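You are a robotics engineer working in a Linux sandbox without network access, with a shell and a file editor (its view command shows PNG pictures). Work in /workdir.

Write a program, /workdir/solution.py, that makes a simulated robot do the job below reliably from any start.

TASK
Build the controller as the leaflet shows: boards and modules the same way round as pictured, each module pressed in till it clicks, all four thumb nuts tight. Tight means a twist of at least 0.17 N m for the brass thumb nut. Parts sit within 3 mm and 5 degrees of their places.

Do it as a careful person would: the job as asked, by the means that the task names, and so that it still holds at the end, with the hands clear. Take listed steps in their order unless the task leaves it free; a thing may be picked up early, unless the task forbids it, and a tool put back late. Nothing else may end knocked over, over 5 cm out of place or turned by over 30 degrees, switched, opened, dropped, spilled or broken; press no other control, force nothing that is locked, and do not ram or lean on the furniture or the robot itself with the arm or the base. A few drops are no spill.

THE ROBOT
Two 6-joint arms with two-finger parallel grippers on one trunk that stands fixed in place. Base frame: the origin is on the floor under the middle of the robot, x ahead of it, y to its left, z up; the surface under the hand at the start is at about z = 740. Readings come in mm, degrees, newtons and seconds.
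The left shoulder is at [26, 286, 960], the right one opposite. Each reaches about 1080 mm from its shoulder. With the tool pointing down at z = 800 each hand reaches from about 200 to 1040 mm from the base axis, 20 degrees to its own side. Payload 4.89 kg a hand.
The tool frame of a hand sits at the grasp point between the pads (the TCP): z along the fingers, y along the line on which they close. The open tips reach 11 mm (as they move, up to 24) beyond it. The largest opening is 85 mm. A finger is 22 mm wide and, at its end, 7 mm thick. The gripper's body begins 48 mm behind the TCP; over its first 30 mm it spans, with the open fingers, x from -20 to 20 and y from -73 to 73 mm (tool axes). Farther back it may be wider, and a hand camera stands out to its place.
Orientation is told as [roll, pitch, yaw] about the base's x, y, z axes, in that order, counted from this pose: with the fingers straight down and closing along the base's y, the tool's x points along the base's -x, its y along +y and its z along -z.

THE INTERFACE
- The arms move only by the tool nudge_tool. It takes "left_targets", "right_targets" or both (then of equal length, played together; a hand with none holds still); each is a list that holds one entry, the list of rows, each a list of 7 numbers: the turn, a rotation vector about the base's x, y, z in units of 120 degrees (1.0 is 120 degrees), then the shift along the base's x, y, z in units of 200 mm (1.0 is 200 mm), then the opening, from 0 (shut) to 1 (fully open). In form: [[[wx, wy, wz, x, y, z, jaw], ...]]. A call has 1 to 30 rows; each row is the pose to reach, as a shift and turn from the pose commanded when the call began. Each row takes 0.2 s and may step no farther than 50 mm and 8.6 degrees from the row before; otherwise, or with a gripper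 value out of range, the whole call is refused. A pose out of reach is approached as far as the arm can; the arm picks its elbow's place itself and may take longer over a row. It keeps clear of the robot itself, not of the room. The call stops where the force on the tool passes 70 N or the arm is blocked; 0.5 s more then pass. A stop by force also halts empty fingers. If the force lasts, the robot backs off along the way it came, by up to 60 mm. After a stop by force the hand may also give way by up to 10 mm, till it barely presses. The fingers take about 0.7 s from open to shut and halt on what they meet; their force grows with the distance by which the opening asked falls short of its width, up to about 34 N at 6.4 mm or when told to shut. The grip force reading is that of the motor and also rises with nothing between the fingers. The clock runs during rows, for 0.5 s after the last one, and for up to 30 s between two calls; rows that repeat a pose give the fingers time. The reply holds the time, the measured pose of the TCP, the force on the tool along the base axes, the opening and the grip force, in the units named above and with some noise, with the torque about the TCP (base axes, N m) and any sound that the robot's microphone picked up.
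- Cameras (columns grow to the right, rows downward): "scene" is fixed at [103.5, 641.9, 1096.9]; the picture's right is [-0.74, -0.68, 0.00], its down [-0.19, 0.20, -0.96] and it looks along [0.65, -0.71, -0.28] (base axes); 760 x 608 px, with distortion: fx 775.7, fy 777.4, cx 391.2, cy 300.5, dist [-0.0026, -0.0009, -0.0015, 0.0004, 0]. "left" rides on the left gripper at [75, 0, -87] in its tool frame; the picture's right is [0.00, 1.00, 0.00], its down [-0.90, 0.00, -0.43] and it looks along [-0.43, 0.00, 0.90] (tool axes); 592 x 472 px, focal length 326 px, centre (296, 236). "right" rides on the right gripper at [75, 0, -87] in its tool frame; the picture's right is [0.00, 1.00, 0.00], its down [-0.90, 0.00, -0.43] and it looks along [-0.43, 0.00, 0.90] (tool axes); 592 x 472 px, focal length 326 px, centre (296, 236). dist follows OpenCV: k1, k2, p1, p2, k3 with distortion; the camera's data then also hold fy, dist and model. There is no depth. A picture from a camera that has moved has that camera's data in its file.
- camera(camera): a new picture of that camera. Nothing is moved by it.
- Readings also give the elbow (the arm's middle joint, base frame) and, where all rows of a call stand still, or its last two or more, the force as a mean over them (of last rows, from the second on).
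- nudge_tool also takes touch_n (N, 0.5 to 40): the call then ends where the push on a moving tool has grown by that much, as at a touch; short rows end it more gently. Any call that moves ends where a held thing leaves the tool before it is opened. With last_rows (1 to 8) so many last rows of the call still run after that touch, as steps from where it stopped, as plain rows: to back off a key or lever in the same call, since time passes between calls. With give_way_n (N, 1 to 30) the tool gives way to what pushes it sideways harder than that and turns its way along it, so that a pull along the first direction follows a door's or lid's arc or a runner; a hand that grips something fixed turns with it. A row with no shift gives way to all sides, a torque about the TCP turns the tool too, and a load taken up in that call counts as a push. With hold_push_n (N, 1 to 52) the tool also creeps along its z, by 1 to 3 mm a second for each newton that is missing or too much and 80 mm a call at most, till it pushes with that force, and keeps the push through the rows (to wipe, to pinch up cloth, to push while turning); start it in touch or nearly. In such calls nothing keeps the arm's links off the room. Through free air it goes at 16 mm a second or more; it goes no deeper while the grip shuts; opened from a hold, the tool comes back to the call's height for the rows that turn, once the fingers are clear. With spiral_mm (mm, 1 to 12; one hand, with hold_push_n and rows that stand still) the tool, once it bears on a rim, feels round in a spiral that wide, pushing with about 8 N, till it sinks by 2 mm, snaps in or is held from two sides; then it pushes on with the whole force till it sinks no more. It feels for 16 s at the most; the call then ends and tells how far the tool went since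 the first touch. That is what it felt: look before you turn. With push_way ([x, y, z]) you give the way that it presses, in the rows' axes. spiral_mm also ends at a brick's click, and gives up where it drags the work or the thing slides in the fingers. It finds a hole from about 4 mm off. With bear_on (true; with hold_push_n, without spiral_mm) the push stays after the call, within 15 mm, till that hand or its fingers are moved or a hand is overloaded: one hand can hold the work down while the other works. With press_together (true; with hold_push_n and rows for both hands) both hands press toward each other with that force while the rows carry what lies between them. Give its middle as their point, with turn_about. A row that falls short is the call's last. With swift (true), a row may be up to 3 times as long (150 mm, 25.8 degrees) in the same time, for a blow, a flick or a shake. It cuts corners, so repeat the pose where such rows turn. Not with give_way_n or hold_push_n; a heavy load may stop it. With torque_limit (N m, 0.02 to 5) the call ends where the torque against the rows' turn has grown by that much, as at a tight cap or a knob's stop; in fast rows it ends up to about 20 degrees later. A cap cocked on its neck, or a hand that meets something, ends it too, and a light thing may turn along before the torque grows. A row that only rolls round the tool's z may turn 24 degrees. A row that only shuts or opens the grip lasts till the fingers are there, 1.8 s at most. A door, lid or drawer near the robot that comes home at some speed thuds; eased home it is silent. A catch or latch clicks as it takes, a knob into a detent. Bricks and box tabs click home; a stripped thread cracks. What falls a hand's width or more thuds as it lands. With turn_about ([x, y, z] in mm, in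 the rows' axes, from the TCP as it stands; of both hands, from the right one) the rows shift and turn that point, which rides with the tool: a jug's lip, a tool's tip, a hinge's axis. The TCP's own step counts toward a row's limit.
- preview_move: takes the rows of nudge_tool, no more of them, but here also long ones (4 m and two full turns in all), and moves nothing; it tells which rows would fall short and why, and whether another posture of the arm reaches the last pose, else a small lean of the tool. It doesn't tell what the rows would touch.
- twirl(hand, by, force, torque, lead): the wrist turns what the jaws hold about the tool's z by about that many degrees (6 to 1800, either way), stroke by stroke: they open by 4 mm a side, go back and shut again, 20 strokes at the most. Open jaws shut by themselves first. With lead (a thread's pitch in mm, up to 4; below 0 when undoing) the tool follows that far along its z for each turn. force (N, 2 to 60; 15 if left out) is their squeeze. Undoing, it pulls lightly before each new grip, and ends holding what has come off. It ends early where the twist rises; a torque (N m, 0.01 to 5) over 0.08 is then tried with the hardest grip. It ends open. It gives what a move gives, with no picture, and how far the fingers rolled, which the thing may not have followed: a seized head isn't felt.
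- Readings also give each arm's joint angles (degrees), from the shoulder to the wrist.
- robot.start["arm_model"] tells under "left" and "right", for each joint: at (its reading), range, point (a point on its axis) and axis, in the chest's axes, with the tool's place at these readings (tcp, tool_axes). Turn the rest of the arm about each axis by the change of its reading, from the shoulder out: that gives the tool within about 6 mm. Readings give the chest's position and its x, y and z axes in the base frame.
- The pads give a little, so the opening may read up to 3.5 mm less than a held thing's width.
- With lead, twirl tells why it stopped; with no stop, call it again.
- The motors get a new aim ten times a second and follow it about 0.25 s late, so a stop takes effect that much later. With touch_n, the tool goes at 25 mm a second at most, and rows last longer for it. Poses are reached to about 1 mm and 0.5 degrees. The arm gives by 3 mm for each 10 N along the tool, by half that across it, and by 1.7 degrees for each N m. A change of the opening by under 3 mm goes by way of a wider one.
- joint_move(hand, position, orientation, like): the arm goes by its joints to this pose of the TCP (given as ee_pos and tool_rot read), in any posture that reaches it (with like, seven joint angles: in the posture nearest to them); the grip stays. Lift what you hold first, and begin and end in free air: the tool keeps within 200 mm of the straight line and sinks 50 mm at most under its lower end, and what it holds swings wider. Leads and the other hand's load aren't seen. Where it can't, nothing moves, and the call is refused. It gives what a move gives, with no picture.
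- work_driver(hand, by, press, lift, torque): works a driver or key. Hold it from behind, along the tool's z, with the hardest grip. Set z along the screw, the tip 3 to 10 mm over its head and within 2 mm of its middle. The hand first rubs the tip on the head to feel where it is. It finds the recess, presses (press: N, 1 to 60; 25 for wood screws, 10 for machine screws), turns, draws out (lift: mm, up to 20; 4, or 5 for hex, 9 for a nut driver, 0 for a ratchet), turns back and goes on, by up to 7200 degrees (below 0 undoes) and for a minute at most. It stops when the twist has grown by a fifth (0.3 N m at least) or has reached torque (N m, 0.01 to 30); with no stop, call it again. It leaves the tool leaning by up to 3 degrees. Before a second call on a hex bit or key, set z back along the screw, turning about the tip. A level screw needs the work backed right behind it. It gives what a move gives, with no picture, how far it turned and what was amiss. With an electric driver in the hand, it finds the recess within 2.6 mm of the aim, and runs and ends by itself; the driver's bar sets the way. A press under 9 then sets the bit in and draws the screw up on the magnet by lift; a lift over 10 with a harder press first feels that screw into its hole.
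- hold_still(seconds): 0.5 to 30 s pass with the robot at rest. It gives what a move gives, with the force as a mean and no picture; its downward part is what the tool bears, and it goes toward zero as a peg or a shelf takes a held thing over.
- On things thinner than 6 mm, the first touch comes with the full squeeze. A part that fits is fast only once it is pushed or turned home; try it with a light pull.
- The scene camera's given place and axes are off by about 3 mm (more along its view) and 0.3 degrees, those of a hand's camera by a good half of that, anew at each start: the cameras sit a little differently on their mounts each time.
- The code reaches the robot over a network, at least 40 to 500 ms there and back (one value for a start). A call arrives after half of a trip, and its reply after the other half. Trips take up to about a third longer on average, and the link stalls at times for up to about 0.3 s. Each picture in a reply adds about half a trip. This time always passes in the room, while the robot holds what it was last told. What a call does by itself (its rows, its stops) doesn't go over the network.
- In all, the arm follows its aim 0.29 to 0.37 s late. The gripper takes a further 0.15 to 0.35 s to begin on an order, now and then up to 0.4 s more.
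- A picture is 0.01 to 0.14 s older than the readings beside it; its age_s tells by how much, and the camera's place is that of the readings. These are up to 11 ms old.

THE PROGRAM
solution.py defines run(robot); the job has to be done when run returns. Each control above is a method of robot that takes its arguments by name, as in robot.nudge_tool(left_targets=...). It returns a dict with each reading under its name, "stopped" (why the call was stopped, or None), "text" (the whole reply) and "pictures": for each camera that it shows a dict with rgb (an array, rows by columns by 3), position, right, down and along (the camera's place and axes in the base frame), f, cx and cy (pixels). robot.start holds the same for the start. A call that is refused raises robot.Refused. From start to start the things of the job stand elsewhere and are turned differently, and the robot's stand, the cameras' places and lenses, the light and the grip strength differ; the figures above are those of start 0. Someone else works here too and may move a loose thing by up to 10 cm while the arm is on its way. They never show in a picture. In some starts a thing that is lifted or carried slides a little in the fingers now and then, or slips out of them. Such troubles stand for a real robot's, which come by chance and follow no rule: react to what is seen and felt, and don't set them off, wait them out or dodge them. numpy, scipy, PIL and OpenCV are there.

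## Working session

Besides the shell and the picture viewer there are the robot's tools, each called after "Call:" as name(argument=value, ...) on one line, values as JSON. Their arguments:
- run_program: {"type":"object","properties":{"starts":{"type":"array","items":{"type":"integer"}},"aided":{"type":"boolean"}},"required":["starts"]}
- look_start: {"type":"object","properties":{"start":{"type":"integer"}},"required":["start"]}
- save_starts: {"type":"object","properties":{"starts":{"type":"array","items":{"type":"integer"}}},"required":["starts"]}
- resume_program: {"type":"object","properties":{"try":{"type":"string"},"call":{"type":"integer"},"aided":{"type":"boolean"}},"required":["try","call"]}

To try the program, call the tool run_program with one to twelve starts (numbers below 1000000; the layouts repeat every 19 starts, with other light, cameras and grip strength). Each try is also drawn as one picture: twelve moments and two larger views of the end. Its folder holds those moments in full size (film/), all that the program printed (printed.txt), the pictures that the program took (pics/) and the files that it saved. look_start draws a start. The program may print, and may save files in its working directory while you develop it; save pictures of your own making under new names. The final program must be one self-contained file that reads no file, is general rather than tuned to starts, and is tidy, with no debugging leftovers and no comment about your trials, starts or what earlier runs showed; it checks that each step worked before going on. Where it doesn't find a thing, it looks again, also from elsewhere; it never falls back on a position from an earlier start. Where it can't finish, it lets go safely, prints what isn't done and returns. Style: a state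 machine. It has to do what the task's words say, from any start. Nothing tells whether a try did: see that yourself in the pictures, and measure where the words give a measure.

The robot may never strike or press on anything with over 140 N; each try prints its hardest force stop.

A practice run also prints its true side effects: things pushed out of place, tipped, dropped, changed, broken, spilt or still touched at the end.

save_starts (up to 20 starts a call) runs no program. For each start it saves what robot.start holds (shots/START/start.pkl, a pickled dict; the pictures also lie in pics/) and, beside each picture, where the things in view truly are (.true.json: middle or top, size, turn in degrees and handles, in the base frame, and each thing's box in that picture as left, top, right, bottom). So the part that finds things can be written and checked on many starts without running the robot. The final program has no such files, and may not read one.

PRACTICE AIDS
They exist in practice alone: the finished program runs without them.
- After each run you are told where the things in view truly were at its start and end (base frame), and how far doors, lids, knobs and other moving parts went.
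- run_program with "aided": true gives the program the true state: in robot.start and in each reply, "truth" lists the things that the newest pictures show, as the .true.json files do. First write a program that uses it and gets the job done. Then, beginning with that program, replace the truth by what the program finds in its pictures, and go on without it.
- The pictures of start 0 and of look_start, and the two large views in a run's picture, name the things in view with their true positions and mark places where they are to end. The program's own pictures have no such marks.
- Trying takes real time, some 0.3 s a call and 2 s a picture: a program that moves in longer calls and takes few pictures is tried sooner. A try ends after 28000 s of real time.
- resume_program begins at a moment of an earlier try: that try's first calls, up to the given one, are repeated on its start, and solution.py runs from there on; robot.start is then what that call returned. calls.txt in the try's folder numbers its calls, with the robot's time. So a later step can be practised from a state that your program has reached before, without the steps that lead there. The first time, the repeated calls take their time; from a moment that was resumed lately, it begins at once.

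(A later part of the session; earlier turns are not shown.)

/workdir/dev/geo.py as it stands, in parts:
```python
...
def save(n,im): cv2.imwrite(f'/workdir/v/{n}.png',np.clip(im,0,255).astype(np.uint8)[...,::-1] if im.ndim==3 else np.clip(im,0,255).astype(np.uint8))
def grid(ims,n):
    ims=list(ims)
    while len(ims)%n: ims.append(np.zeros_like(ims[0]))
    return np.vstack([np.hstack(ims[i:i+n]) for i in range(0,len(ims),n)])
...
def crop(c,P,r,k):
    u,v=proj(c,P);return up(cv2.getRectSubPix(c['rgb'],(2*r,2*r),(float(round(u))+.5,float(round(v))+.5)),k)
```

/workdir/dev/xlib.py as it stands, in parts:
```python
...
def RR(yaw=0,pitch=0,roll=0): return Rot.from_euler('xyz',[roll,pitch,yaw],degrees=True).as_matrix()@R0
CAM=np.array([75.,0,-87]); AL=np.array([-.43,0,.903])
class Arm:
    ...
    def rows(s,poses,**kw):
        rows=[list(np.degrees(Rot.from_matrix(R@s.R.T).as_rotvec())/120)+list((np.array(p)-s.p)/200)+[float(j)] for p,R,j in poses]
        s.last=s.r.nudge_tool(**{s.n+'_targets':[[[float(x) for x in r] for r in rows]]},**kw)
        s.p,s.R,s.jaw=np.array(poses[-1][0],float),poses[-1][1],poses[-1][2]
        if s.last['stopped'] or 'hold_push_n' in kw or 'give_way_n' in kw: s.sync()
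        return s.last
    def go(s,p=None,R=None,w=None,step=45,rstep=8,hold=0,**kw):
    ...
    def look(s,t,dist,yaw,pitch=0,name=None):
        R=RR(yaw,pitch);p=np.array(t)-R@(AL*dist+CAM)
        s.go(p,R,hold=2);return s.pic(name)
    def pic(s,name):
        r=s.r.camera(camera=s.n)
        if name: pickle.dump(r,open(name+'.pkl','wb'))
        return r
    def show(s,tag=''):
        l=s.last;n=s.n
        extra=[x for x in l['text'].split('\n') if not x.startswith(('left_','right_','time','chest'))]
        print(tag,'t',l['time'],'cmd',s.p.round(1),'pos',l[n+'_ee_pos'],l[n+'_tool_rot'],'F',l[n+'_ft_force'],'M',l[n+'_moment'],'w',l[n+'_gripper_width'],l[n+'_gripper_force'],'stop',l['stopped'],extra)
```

View /workdir/v/a.png

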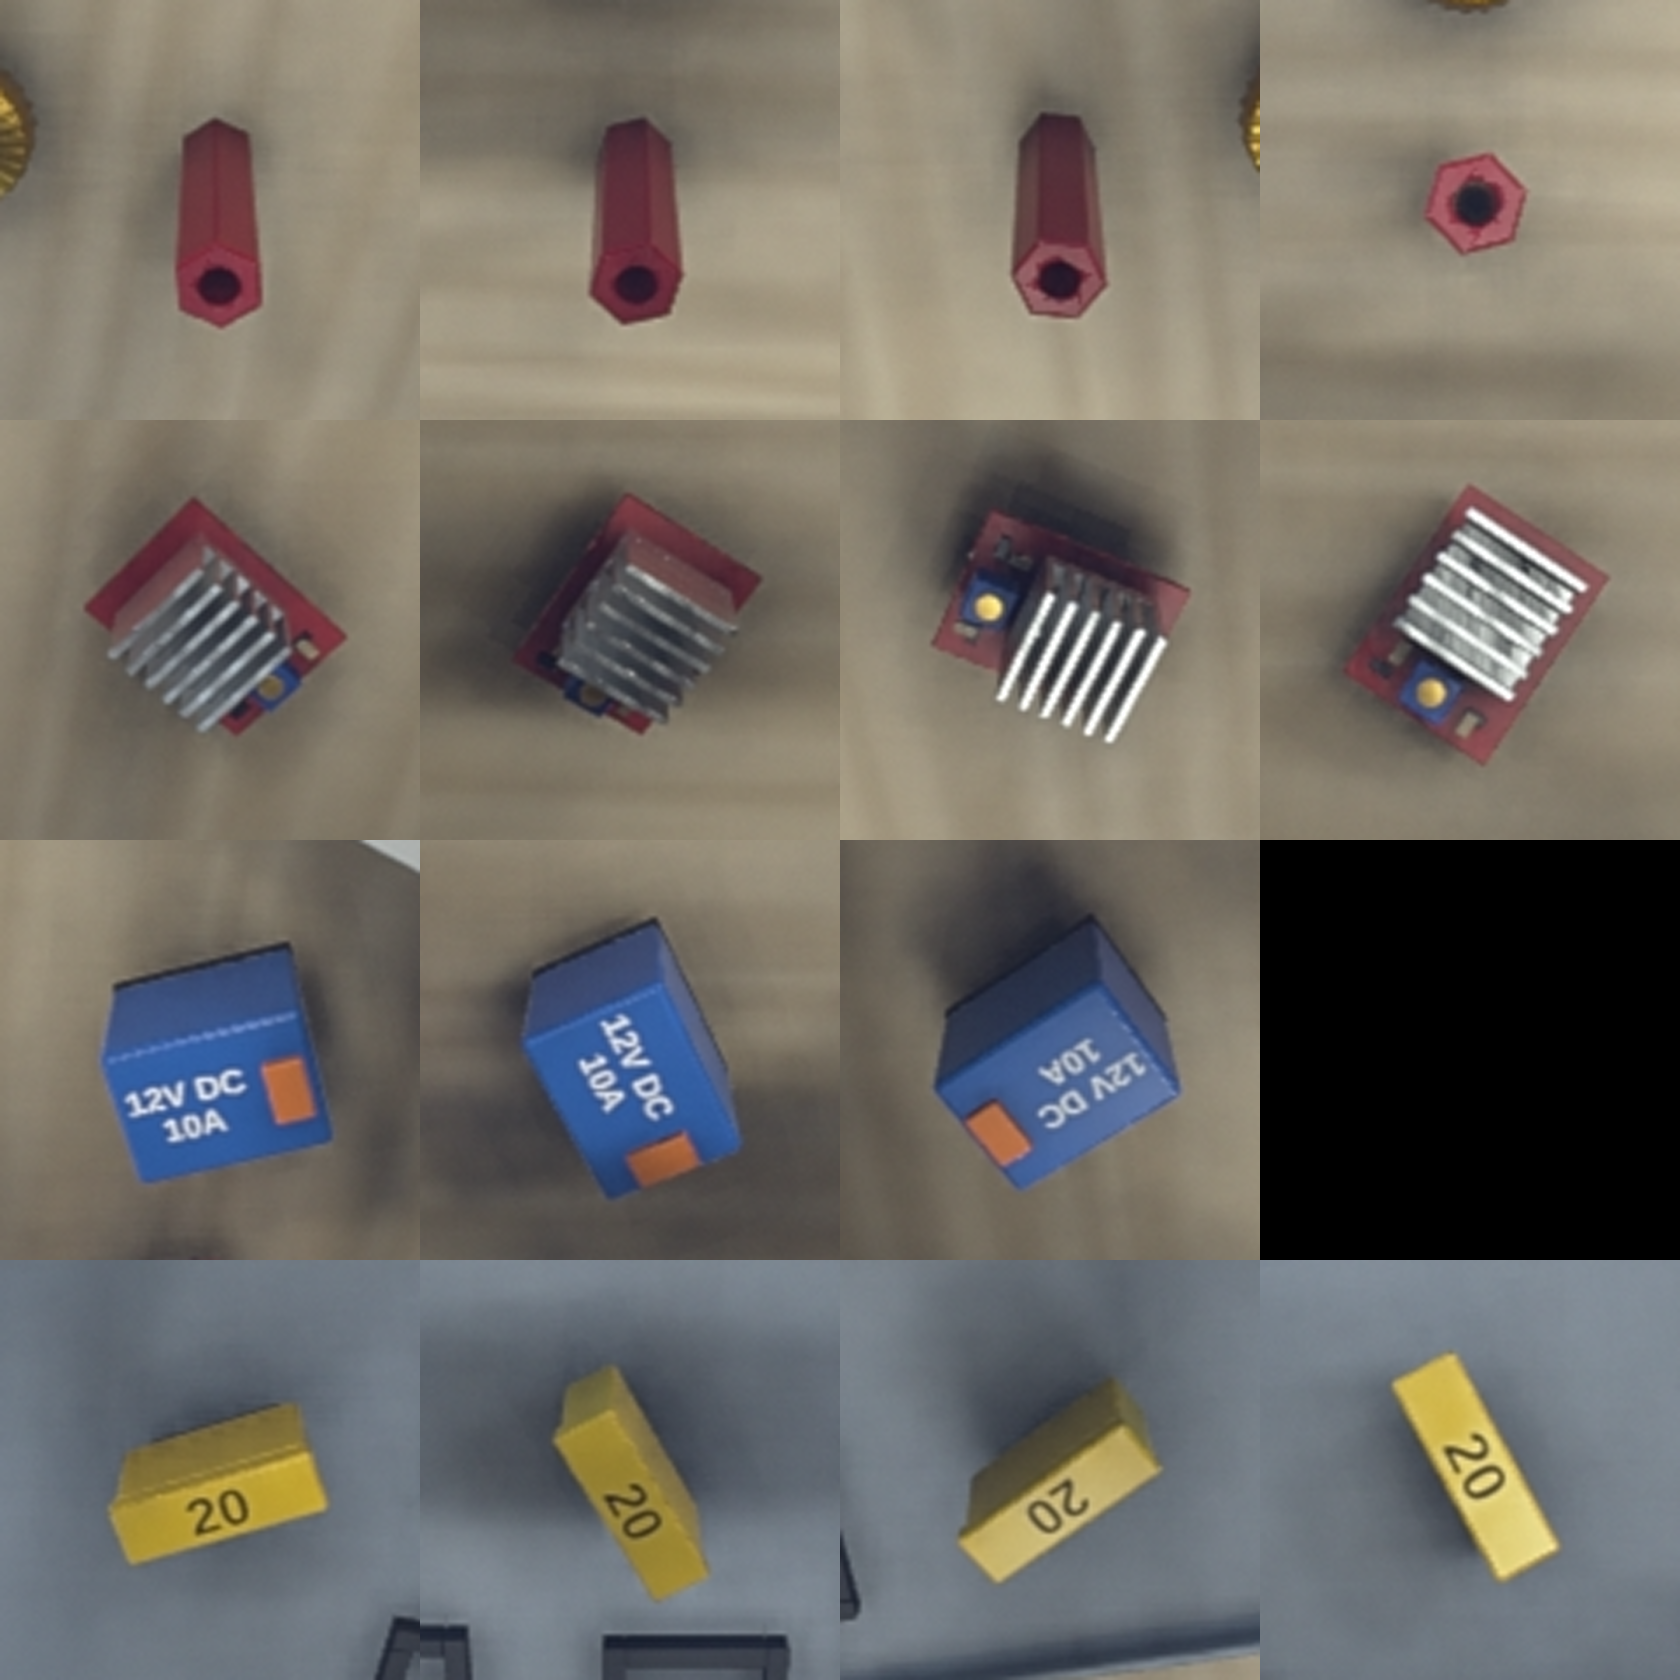

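View /workdir/v/b.png

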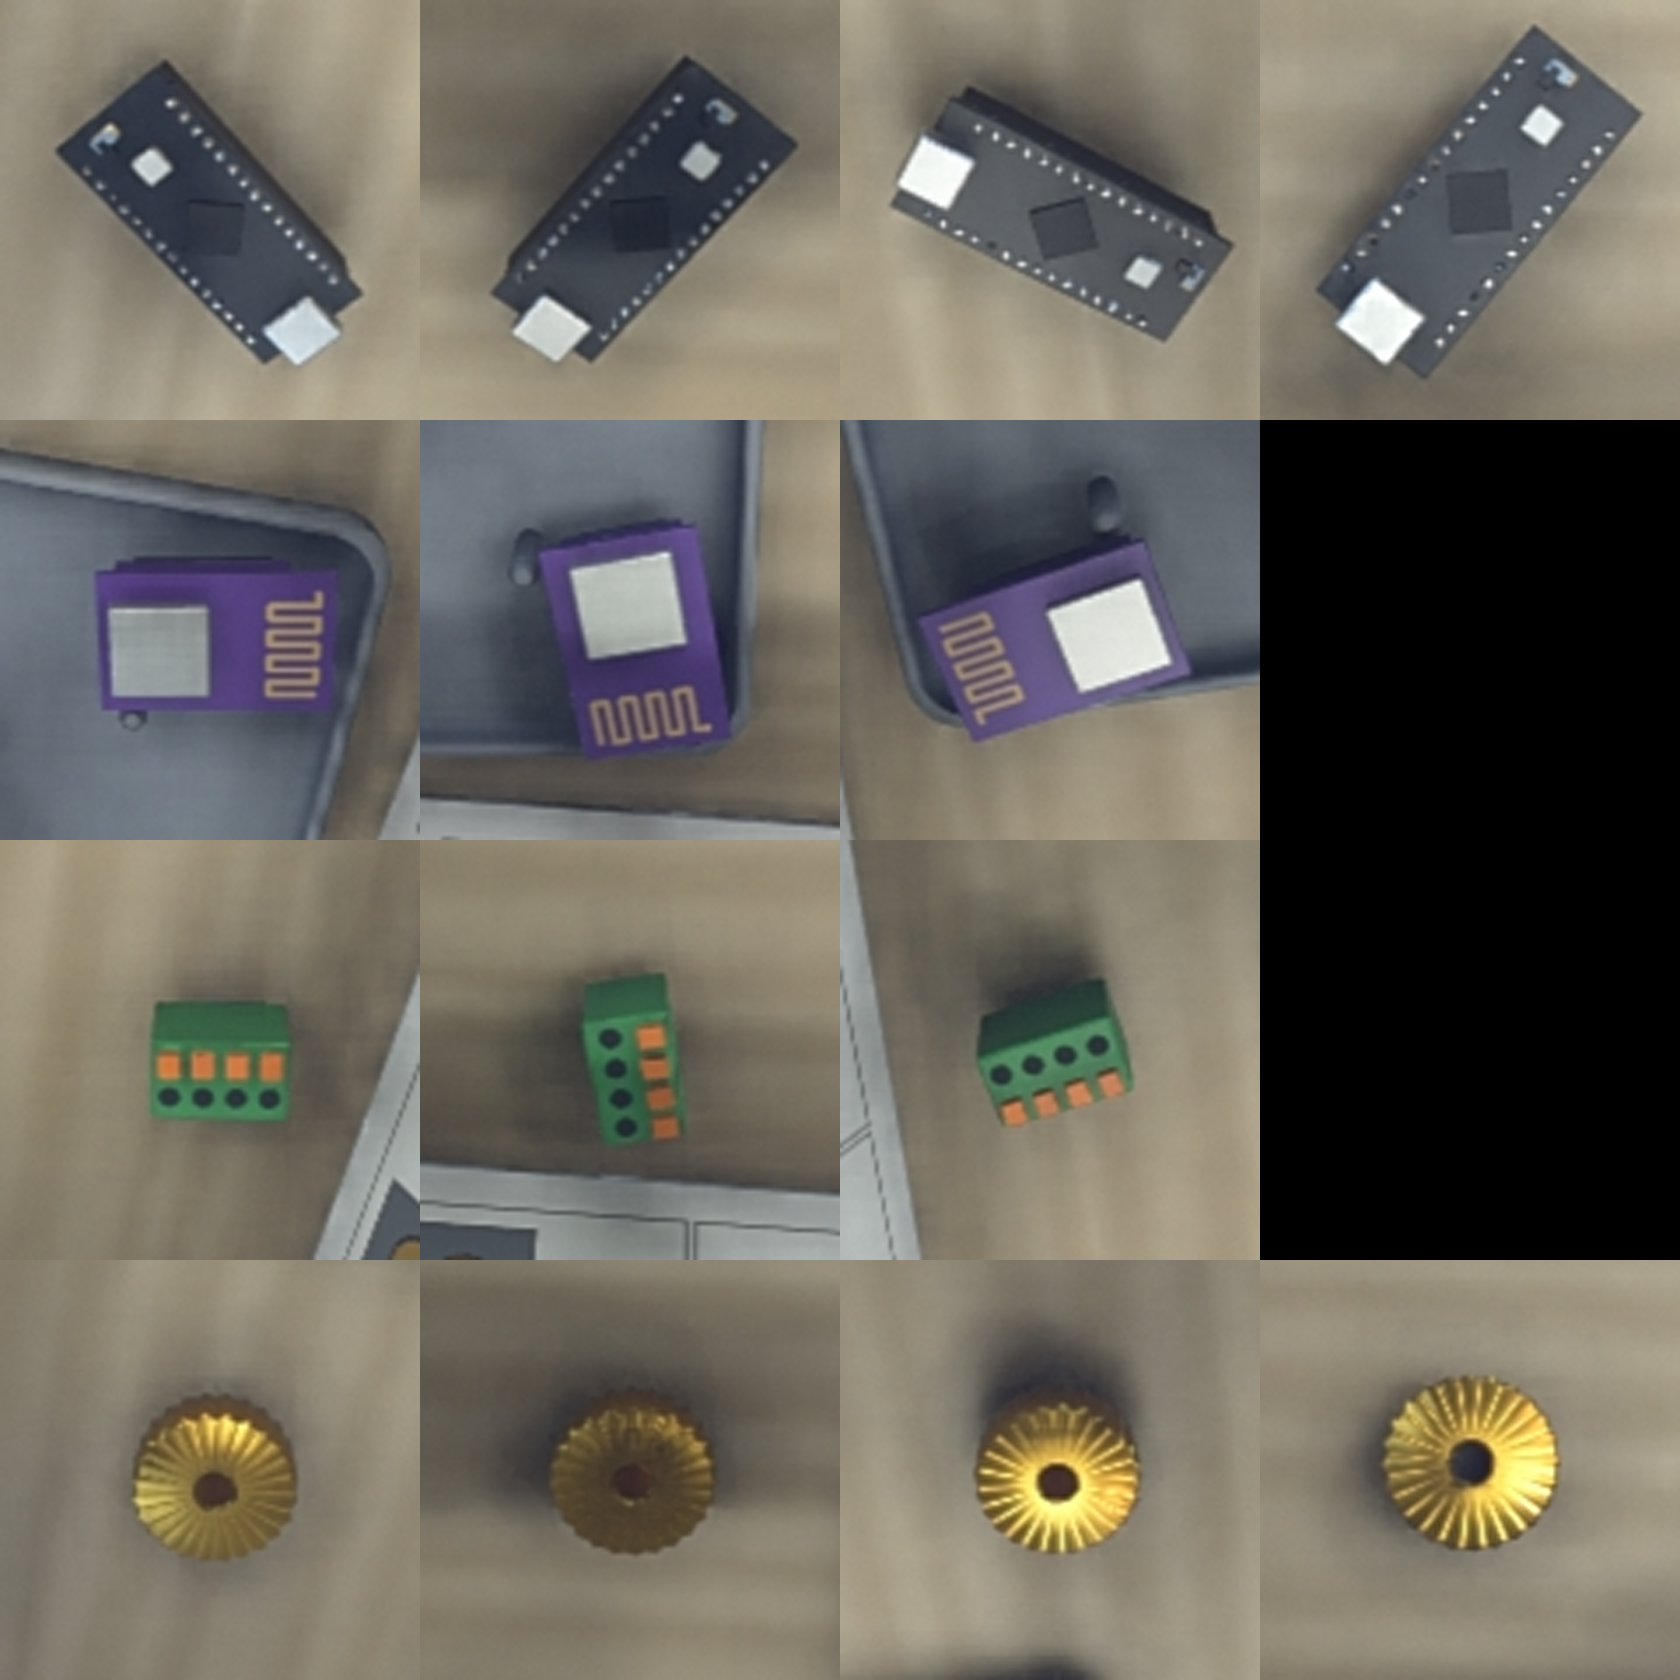

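View /workdir/v/c.png

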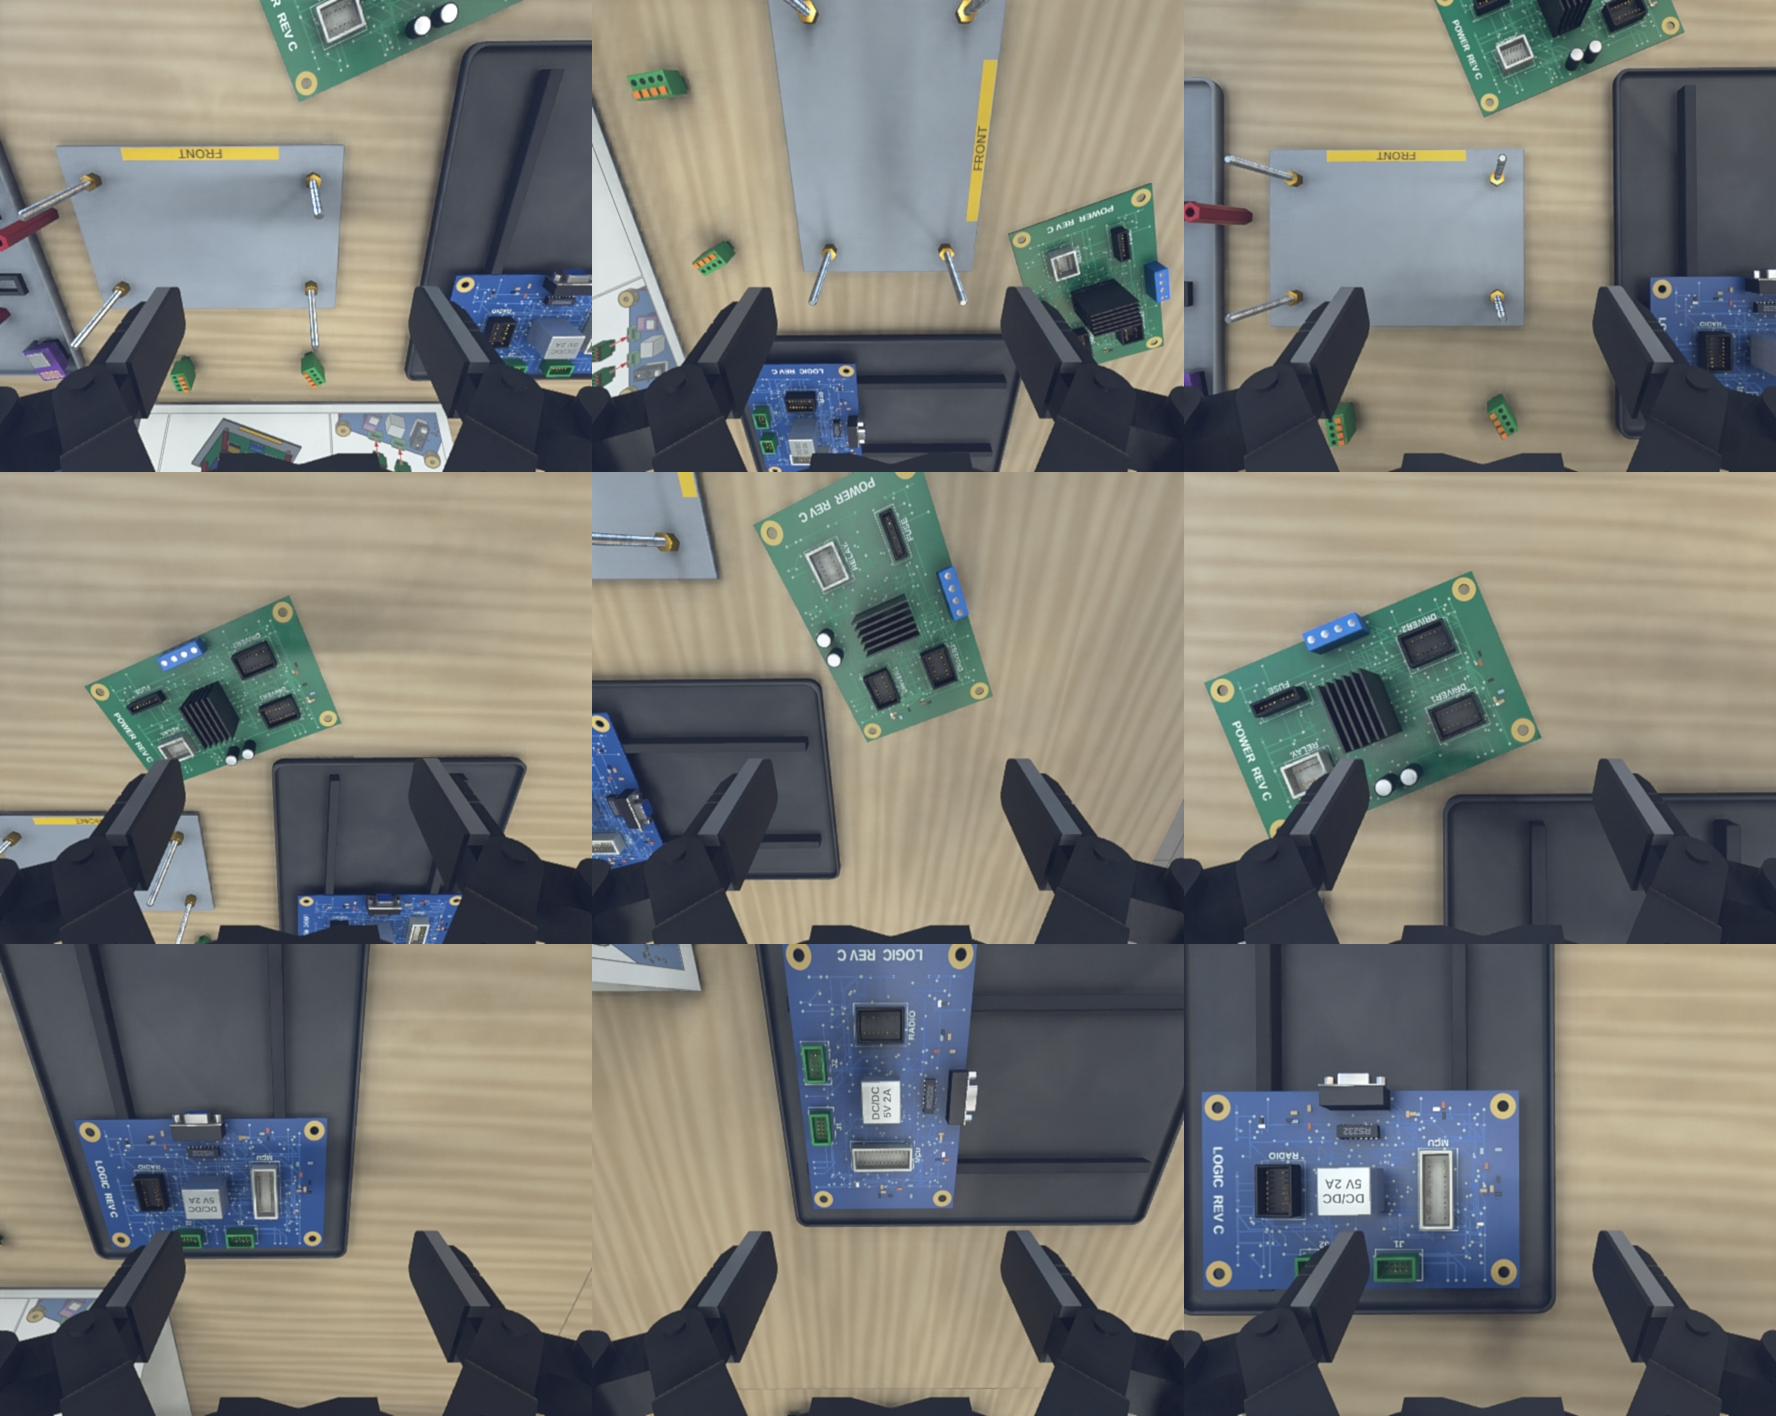

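```bash
cd /workdir; cat > dev/ba.py <<'E'
from dev.geo import *
from scipy.optimize import least_squares
from scipy.spatial.transform import Rotation as Rot
def corr(c,x):
    A=np.stack([c['right'],c['down'],c['along']],1);U,_,V=np.linalg.svd(A);A=U@V
    B=A@Rot.from_rotvec(np.radians(x[3:6])).as_matrix()
    d=dict(c);d.update(position=c['position']+A@x[:3],right=B[:,0],down=B[:,1],along=B[:,2],f=c['f']+(x[6] if len(x)>6 else 0))
    return d
def rays(c,uv,k=0):
    n=(uv+.5-[c['cx'],c['cy']])/c['f'];n=n*(1+k*(n**2).sum(1))[:,None]
    d=c['along']+n[:,:1]*c['right']+n[:,1:]*c['down'];return d/np.linalg.norm(d,axis=1)[:,None]
def calib(cs,full=False):
    sift=cv2.SIFT_create(contrastThreshold=0.02,enable_precise_upscale=True);F=[]
    m=np.zeros((472,592),np.uint8);m[:278]=1;m[:400,195:400]=1
    for c in cs:
        k,d=sift.detectAndCompute(cv2.cvtColor(c['rgb'],cv2.COLOR_RGB2GRAY),m);F.append((np.array([p.pt for p in k]),d))
    def epi(a,b,p,q,k=0):
        r,s=rays(a,p,k),rays(b,q,k);n=np.cross(r,s);n/=np.linalg.norm(n,axis=1)[:,None]
        return n@(b['position']-a['position'])
    M=[]
    for i in range(len(cs)):
        for j in range(i):
            if len(F[i][0])<5 or len(F[j][0])<5: continue
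            mm=[a for a,b in cv2.BFMatcher().knnMatch(F[i][1],F[j][1],2) if a.distance<.7*b.distance]
            if len(mm)<8: continue
            p=F[i][0][[a.queryIdx for a in mm]];q=F[j][0][[a.trainIdx for a in mm]]
            ok=abs(epi(cs[i],cs[j],p,q))<6
            if ok.sum()>6: M.append((i,j,p[ok],q[ok]))
    def res(x):
        cc=[corr(c,x) for c in cs]
        return np.concatenate([epi(cc[i],cc[j],p,q,x[7] if full else 0) for i,j,p,q in M])
    x0=np.zeros(8 if full else 6)
    r=least_squares(res,x0,loss='soft_l1',f_scale=.2);r=least_squares(res,r.x,loss='cauchy',f_scale=.2)
    print(len(r.fun),'med before',np.median(abs(res(x0))),'after',np.median(abs(r.fun)),r.x.round(3),(np.sqrt(np.diag(np.linalg.inv(r.jac.T@r.jac)))*.2).round(3))
    return r.x
E
python -c "
from dev.ba import *
L=[ld(f) for f in glob.glob('runs/003_start0/p[012]_*.pkl')+glob.glob('runs/003_start0/leaf*.pkl')]
calib(L);calib(L,True)
R=[ld(f) for k in (3,7,9,10,11,12,14,15) for f in glob.glob(f'runs/003_start0/p{k}_*.pkl')]
calib(R);calib(R,True)
for f in sorted(glob.glob('runs/003_start0/leaf*.pkl')): print(ld(f)['position'],ld(f)['along'])
"
sed -i "s/        if s.last\['stopped'\] or 'hold_push_n'/        if 'short' in s.last['text']: s.show('SHORT');s.sync()\n&/" dev/xlib.py
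cat dev/xlib.py - > solution.py <<'E'
def run(robot):
    L=Arm(robot,'left');R=Arm(robot,'right')
    T=robot.start['truth']
    for k,t in enumerate(T[:3]):
        for i,(yaw,pitch,d) in enumerate(((0,0,210),(90,-20,200),(-90,-20,200),(0,-30,200),(0,25.5,170),(90,25.5,170))):
            L.look(t['centre'][:2]+[755],d+(40 if k==0 else 0),yaw,pitch,f'p{k}_{i}')
        L.go(L.p+[0,0,60])
    # gripper shape, seen by the left camera
    R.go([560,-200,950],RR(0))
    Rl=RR(-90,-64.5)
    L.go([560,200,1050],RR(-90));L.go(np.array([560,-200,1010])-Rl@(AL*290+CAM),Rl,hold=2)
    L.pic('g_side85');R.go(w=0,hold=5);L.pic('g_side0')
    R.go(R=RR(90),hold=2)
    for w in (0,15,30,45,65,85):
        R.go(w=w,hold=4);R.show(w);L.pic(f'g_front{w}');R.pic(f'g_own{w}')
    L.go([500,300,1050],RR(-90));L.go([450,450,1000],RR(0))
    for k,t in enumerate(T):
        if k in (3,7,9,10,11,12,14,15):
            c=np.array(t['centre'])
            R.go([c[0]-50,c[1],920],RR(0))
            y0=(t['yaw']+45)%90-45
            for i,(yaw,pitch) in enumerate(((y0,-40),(y0-90 if y0>0 else y0+90,-35),(y0,0),(y0+60,0))):
                if k==9 and i==1: continue
                R.look(c,185 if pitch else 160,yaw,pitch,f'p{k}_{i}')
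                R.go(R.p+[0,0,50])
E
```

```text
5223 med before 0.21152405226201157 after 0.13826485060536536 [-0.469 -0.586 -0.348  0.068  0.02   0.087] [0.043 0.05  0.083 0.012 0.01  0.003]
5223 med before 0.21152405226201157 after 0.13909564081029133 [-0.459 -0.602  0.387  0.064  0.017  0.086 -1.671  0.   ] [0.043 0.054 0.232 0.014 0.01  0.003 0.458 0.   ]
368 med before 1.7475183472947466 after 0.2191391845018923 [-1.583e+00  1.031e+00 -3.361e+00  2.960e-01 -2.000e-03 -9.900e-02] [0.049 0.163 0.186 0.052 0.016 0.025]
368 med before 1.7475183472947466 after 0.22128528872515627 [-1.596e+00  1.005e+00 -3.477e+00  2.850e-01  3.000e-03 -9.900e-02
  3.620e-01  1.000e-03] [0.057 0.175 0.655 0.059 0.019 0.026 1.168 0.003]
[ 840.3  180.7 1010.3] [ 0.8655  0.0018 -0.501 ]
[ 840.4   80.7 1009.9] [ 0.8656  0.0019 -0.5008]
[ 839.3  -24.4 1009.8] [ 0.8655  0.002  -0.5009]
[ 837.9  -63.5 1010.7] [ 0.8661  0.0012 -0.4999]
[797.  241.8 935.7] [ 0.8655  0.0019 -0.501 ]
[796.  140.8 935.6] [ 0.8655  0.0021 -0.5008]
[796.4  35.2 935.7] [ 0.8655  0.0021 -0.5009]
[797.3 -65.1 934.9] [ 0.8654  0.0019 -0.5011]
[762.5 241.  881.4] [ 0.7729  0.0019 -0.6344]
[762.6 140.2 881.7] [ 0.7731  0.0023 -0.6342]
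[762.4  35.6 881.9] [ 7.725e-01  2.000e-04 -6.349e-01]
[762.  -65.  881.1] [ 7.726e-01  6.000e-04 -6.350e-01]
```

Call:
run_program(starts=[0], aided=true)

```text
start 0: the program ran to its end; ended at 281 s after 167 calls; force stops 0; side effects: none; picture: runs/004_start0/film.png
truly, at the start (base frame, mm): controller base middle [668.0, 40.0, 775.0], turned -90.0 degrees; power board middle [502.0, 157.0, 756.0], turned -67.0 degrees; logic board middle [742.0, 298.0, 765.0], turned -90.0 degrees; long red spacer middle [488.0, -163.0, 763.0], turned 134.0 degrees; long red spacer middle [766.0, -390.0, 763.0], turned 168.0 degrees; long red spacer middle [737.0, -138.0, 767.0], turned -17.0 degrees; long red spacer middle [652.0, -74.0, 763.0], turned 26.0 degrees; motor driver module middle [652.0, -379.0, 753.0], turned 146.0 degrees; motor driver module middle [888.0, -289.0, 753.0], turned 116.0 degrees; plug-in relay middle [884.0, -227.0, 758.0], turned 25.0 degrees; blade fuse middle [603.0, -133.0, 758.0], turned 29.0 degrees; processor module middle [467.0, -40.0, 750.0], turned 51.0 degrees; radio module middle [778.0, -106.0, 754.0], turned -80.0 degrees; terminal plug middle [792.0, 115.0, 752.0], turned 30.0 degrees; terminal plug middle [797.0, 3.0, 752.0], turned -171.0 degrees; brass thumb nut middle [554.0, -353.0, 746.0], turned -163.0 degrees
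truly, at the end (base frame, mm): controller base middle [668.0, 40.0, 775.0], turned -90.0 degrees; power board middle [502.0, 157.0, 756.0], turned -67.0 degrees; logic board middle [742.0, 298.0, 765.0], turned -90.0 degrees; long red spacer middle [488.0, -163.0, 763.0], turned 134.0 degrees; long red spacer middle [766.0, -390.0, 763.0], turned 168.0 degrees; long red spacer middle [737.0, -138.0, 767.0], turned -17.0 degrees; long red spacer middle [652.0, -74.0, 763.0], turned 26.0 degrees; motor driver module middle [652.0, -379.0, 753.0], turned 146.0 degrees; motor driver module middle [888.0, -289.0, 753.0], turned 116.0 degrees; plug-in relay middle [884.0, -227.0, 758.0], turned 25.0 degrees; blade fuse middle [603.0, -133.0, 758.0], turned 29.0 degrees; processor module middle [467.0, -40.0, 750.0], turned 51.0 degrees; radio module middle [778.0, -106.0, 754.0], turned -80.0 degrees; terminal plug middle [792.0, 115.0, 752.0], turned 30.0 degrees; terminal plug middle [797.0, 3.0, 752.0], turned -171.0 degrees; brass thumb nut middle [554.0, -353.0, 746.0], turned -163.0 degrees
0 t 96.4 cmd [ 560. -200.  950.] pos [560.0, -200.0, 950.0] [0.1, -0.1, 90.1] F [-0.5, 0.7, -0.4] M [0.03, -0.01, -0.02] w 0.0 20.9 stop None ["right joints allow a turn about the tool's z of: [250.0, -90.0]"]
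15 t 99.2 cmd [ 560. -200.  950.] pos [560.0, -200.0, 950.0] [0.1, -0.1, 90.1] F [-0.1, 0.5, 0.5] M [0.01, 0.02, -0.01] w 14.8 0.0 stop None ["right joints allow a turn about the tool's z of: [250.0, -90.0]"]
30 t 102.2 cmd [ 560. -200.  950.] pos [560.0, -200.0, 950.0] [0.1, -0.1, 90.1] F [0.0, -0.8, -0.7] M [-0.04, -0.02, 0.01] w 30.2 0.2 stop None ["right joints allow a turn about the tool's z of: [250.0, -90.0]"]
45 t 105.0 cmd [ 560. -200.  950.] pos [560.0, -200.0, 950.0] [0.1, -0.1, 90.1] F [0.4, 0.2, -0.2] M [-0.03, 0.02, 0.0] w 44.9 0.0 stop None ["right joints allow a turn about the tool's z of: [250.0, -90.0]"]
65 t 107.9 cmd [ 560. -200.  950.] pos [560.0, -200.0, 950.0] [0.1, -0.1, 90.1] F [0.6, -0.3, 0.3] M [0.02, 0.02, 0.0] w 64.9 0.0 stop None ["right joints allow a turn about the tool's z of: [250.0, -90.0]"]
85 t 110.7 cmd [ 560. -200.  950.] pos [560.0, -200.0, 950.0] [0.1, -0.1, 90.1] F [-0.1, 0.2, 0.4] M [0.03, 0.02, 0.0] w 84.6 0.0 stop None ["right joints allow a turn about the tool's z of: [250.0, -90.0]"]
STOP stopped in row 8 (right hand): the arm was blocked (forearm on something outside); the commanded pose is now the measured one
SHORT t 247.9 cmd [789.2  52.  815. ] pos [786.8, 49.1, 816.2] [0.7, -35.0, -77.8] F [0.0, 0.6, -0.7] M [0.0, 0.01, 0.0] w 84.6 0.0 stop None ['right hand out of reach, approached as far as the arm can: row 12 (row 12: joint 3 at its end (1 is at the shoulder); short by 5.0 mm and 4.0 degrees)', "right joints allow a turn about the tool's z of: [60.0, -290.0]", 'stops so far: 1']
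SHORT t 249.5 cmd [786.8  49.1 866.2] pos [785.2, 46.8, 849.4] [0.8, -34.9, -77.7] F [0.0, 0.4, 0.1] M [0.0, 0.0, -0.06] w 84.6 0.1 stop None ['right hand out of reach, approached as far as the arm can: row 2 (row 2: joint 3 at its end (1 is at the shoulder); short by 17.0 mm and 0.0 degrees)', "right joints allow a turn about the tool's z of: [60.0, -280.0]", 'stops so far: 1']
STOP stopped in row 8 (right hand): the arm was blocked; the commanded pose is now the measured one
STOP stopped in row 2 (right hand): the arm was blocked; the commanded pose is now the measured one
```

```bash
cd /workdir; cut -c1-500 runs/004_start0/printed.txt; python -c "
from dev.ba import *
T=json.load(open('shots/0/pics/000_scene.true.json'))['things']
D='runs/004_start0/'
ims=[]
for k in (3,7,9,10,11,12,14,15):
    for y in (0,1):
        f=D+f'p{k}_{y}.pkl'
        ims.append(crop(ld(f),T[k]['centre'],52,4) if os.path.exists(f) else ims[-1]*0)
save('a',grid(ims,4))
save('c',grid([(ld(D+f+'.pkl')['rgb']/255)**.7*255 for f in ('g_side85','g_side0','g_front0','g_front30','g_front85','g_own0','g_own15','g_own30','g_own45')],3))
L=[ld(f) for f in glob.glob('runs/00[34]_start0/p[012]_*.pkl')]
calib(L)
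R=[ld(f) for k in (3,7,9,10,11,12,14,15) for f in glob.glob(f'runs/00[34]_start0/p{k}_*.pkl')]
calib(R)
"
```

```text
0 t 96.4 cmd [ 560. -200.  950.] pos [560.0, -200.0, 950.0] [0.1, -0.1, 90.1] F [-0.5, 0.7, -0.4] M [0.03, -0.01, -0.02] w 0.0 20.9 stop None ["right joints allow a turn about the tool's z of: [250.0, -90.0]"]
15 t 99.2 cmd [ 560. -200.  950.] pos [560.0, -200.0, 950.0] [0.1, -0.1, 90.1] F [-0.1, 0.5, 0.5] M [0.01, 0.02, -0.01] w 14.8 0.0 stop None ["right joints allow a turn about the tool's z of: [250.0, -90.0]"]
30 t 102.2 cmd [ 560. -200.  950.] pos [560.0, -200.0, 950.0] [0.1, -0.1, 90.1] F [0.0, -0.8, -0.7] M [-0.04, -0.02, 0.01] w 30.2 0.2 stop None ["right joints allow a turn about the tool's z of: [250.0, -90.0]"]
45 t 105.0 cmd [ 560. -200.  950.] pos [560.0, -200.0, 950.0] [0.1, -0.1, 90.1] F [0.4, 0.2, -0.2] M [-0.03, 0.02, 0.0] w 44.9 0.0 stop None ["right joints allow a turn about the tool's z of: [250.0, -90.0]"]
65 t 107.9 cmd [ 560. -200.  950.] pos [560.0, -200.0, 950.0] [0.1, -0.1, 90.1] F [0.6, -0.3, 0.3] M [0.02, 0.02, 0.0] w 64.9 0.0 stop None ["right joints allow a turn about the tool's z of: [250.0, -90.0]"]
85 t 110.7 cmd [ 560. -200.  950.] pos [560.0, -200.0, 950.0] [0.1, -0.1, 90.1] F [-0.1, 0.2, 0.4] M [0.03, 0.02, 0.0] w 84.6 0.0 stop None ["right joints allow a turn about the tool's z of: [250.0, -90.0]"]
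STOP stopped in row 8 (right hand): the arm was blocked (forearm on something outside); the commanded pose is now the measured one
SHORT t 247.9 cmd [789.2  52.  815. ] pos [786.8, 49.1, 816.2] [0.7, -35.0, -77.8] F [0.0, 0.6, -0.7] M [0.0, 0.01, 0.0] w 84.6 0.0 stop None ['right hand out of reach, approached as far as the arm can: row 12 (row 12: joint 3 at its end (1 is at the shoulder); short by 5.0 mm and 4.0 degrees)', "right joints allow a turn about the tool's z of: [60.0, -290.0]", 'stops so far: 1']
SHORT t 249.5 cmd [786.8  49.1 866.2] pos [785.2, 46.8, 849.4] [0.8, -34.9, -77.7] F [0.0, 0.4, 0.1] M [0.0, 0.0, -0.06] w 84.6 0.1 stop None ['right hand out of reach, approached as far as the arm can: row 2 (row 2: joint 3 at its end (1 is at the shoulder); short by 17.0 mm and 0.0 degrees)', "right joints allow a turn about the tool's z of: [60.0, -280.0]", 'stops so far: 1']
STOP stopped in row 8 (right hand): the arm was blocked; the commanded pose is now the measured one
STOP stopped in row 2 (right hand): the arm was blocked; the commanded pose is now the measured one
4748 med before 0.5106068809183125 after 0.19615641171018872 [-0.289 -0.531 -0.853  0.083 -0.018  0.113] [0.013 0.038 0.035 0.011 0.003 0.004]
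1567 med before 1.2117828576906848 after 0.30053951899142184 [-1.123  0.385 -3.816  0.021 -0.179 -0.161] [0.054 0.061 0.097 0.013 0.018 0.014]
```

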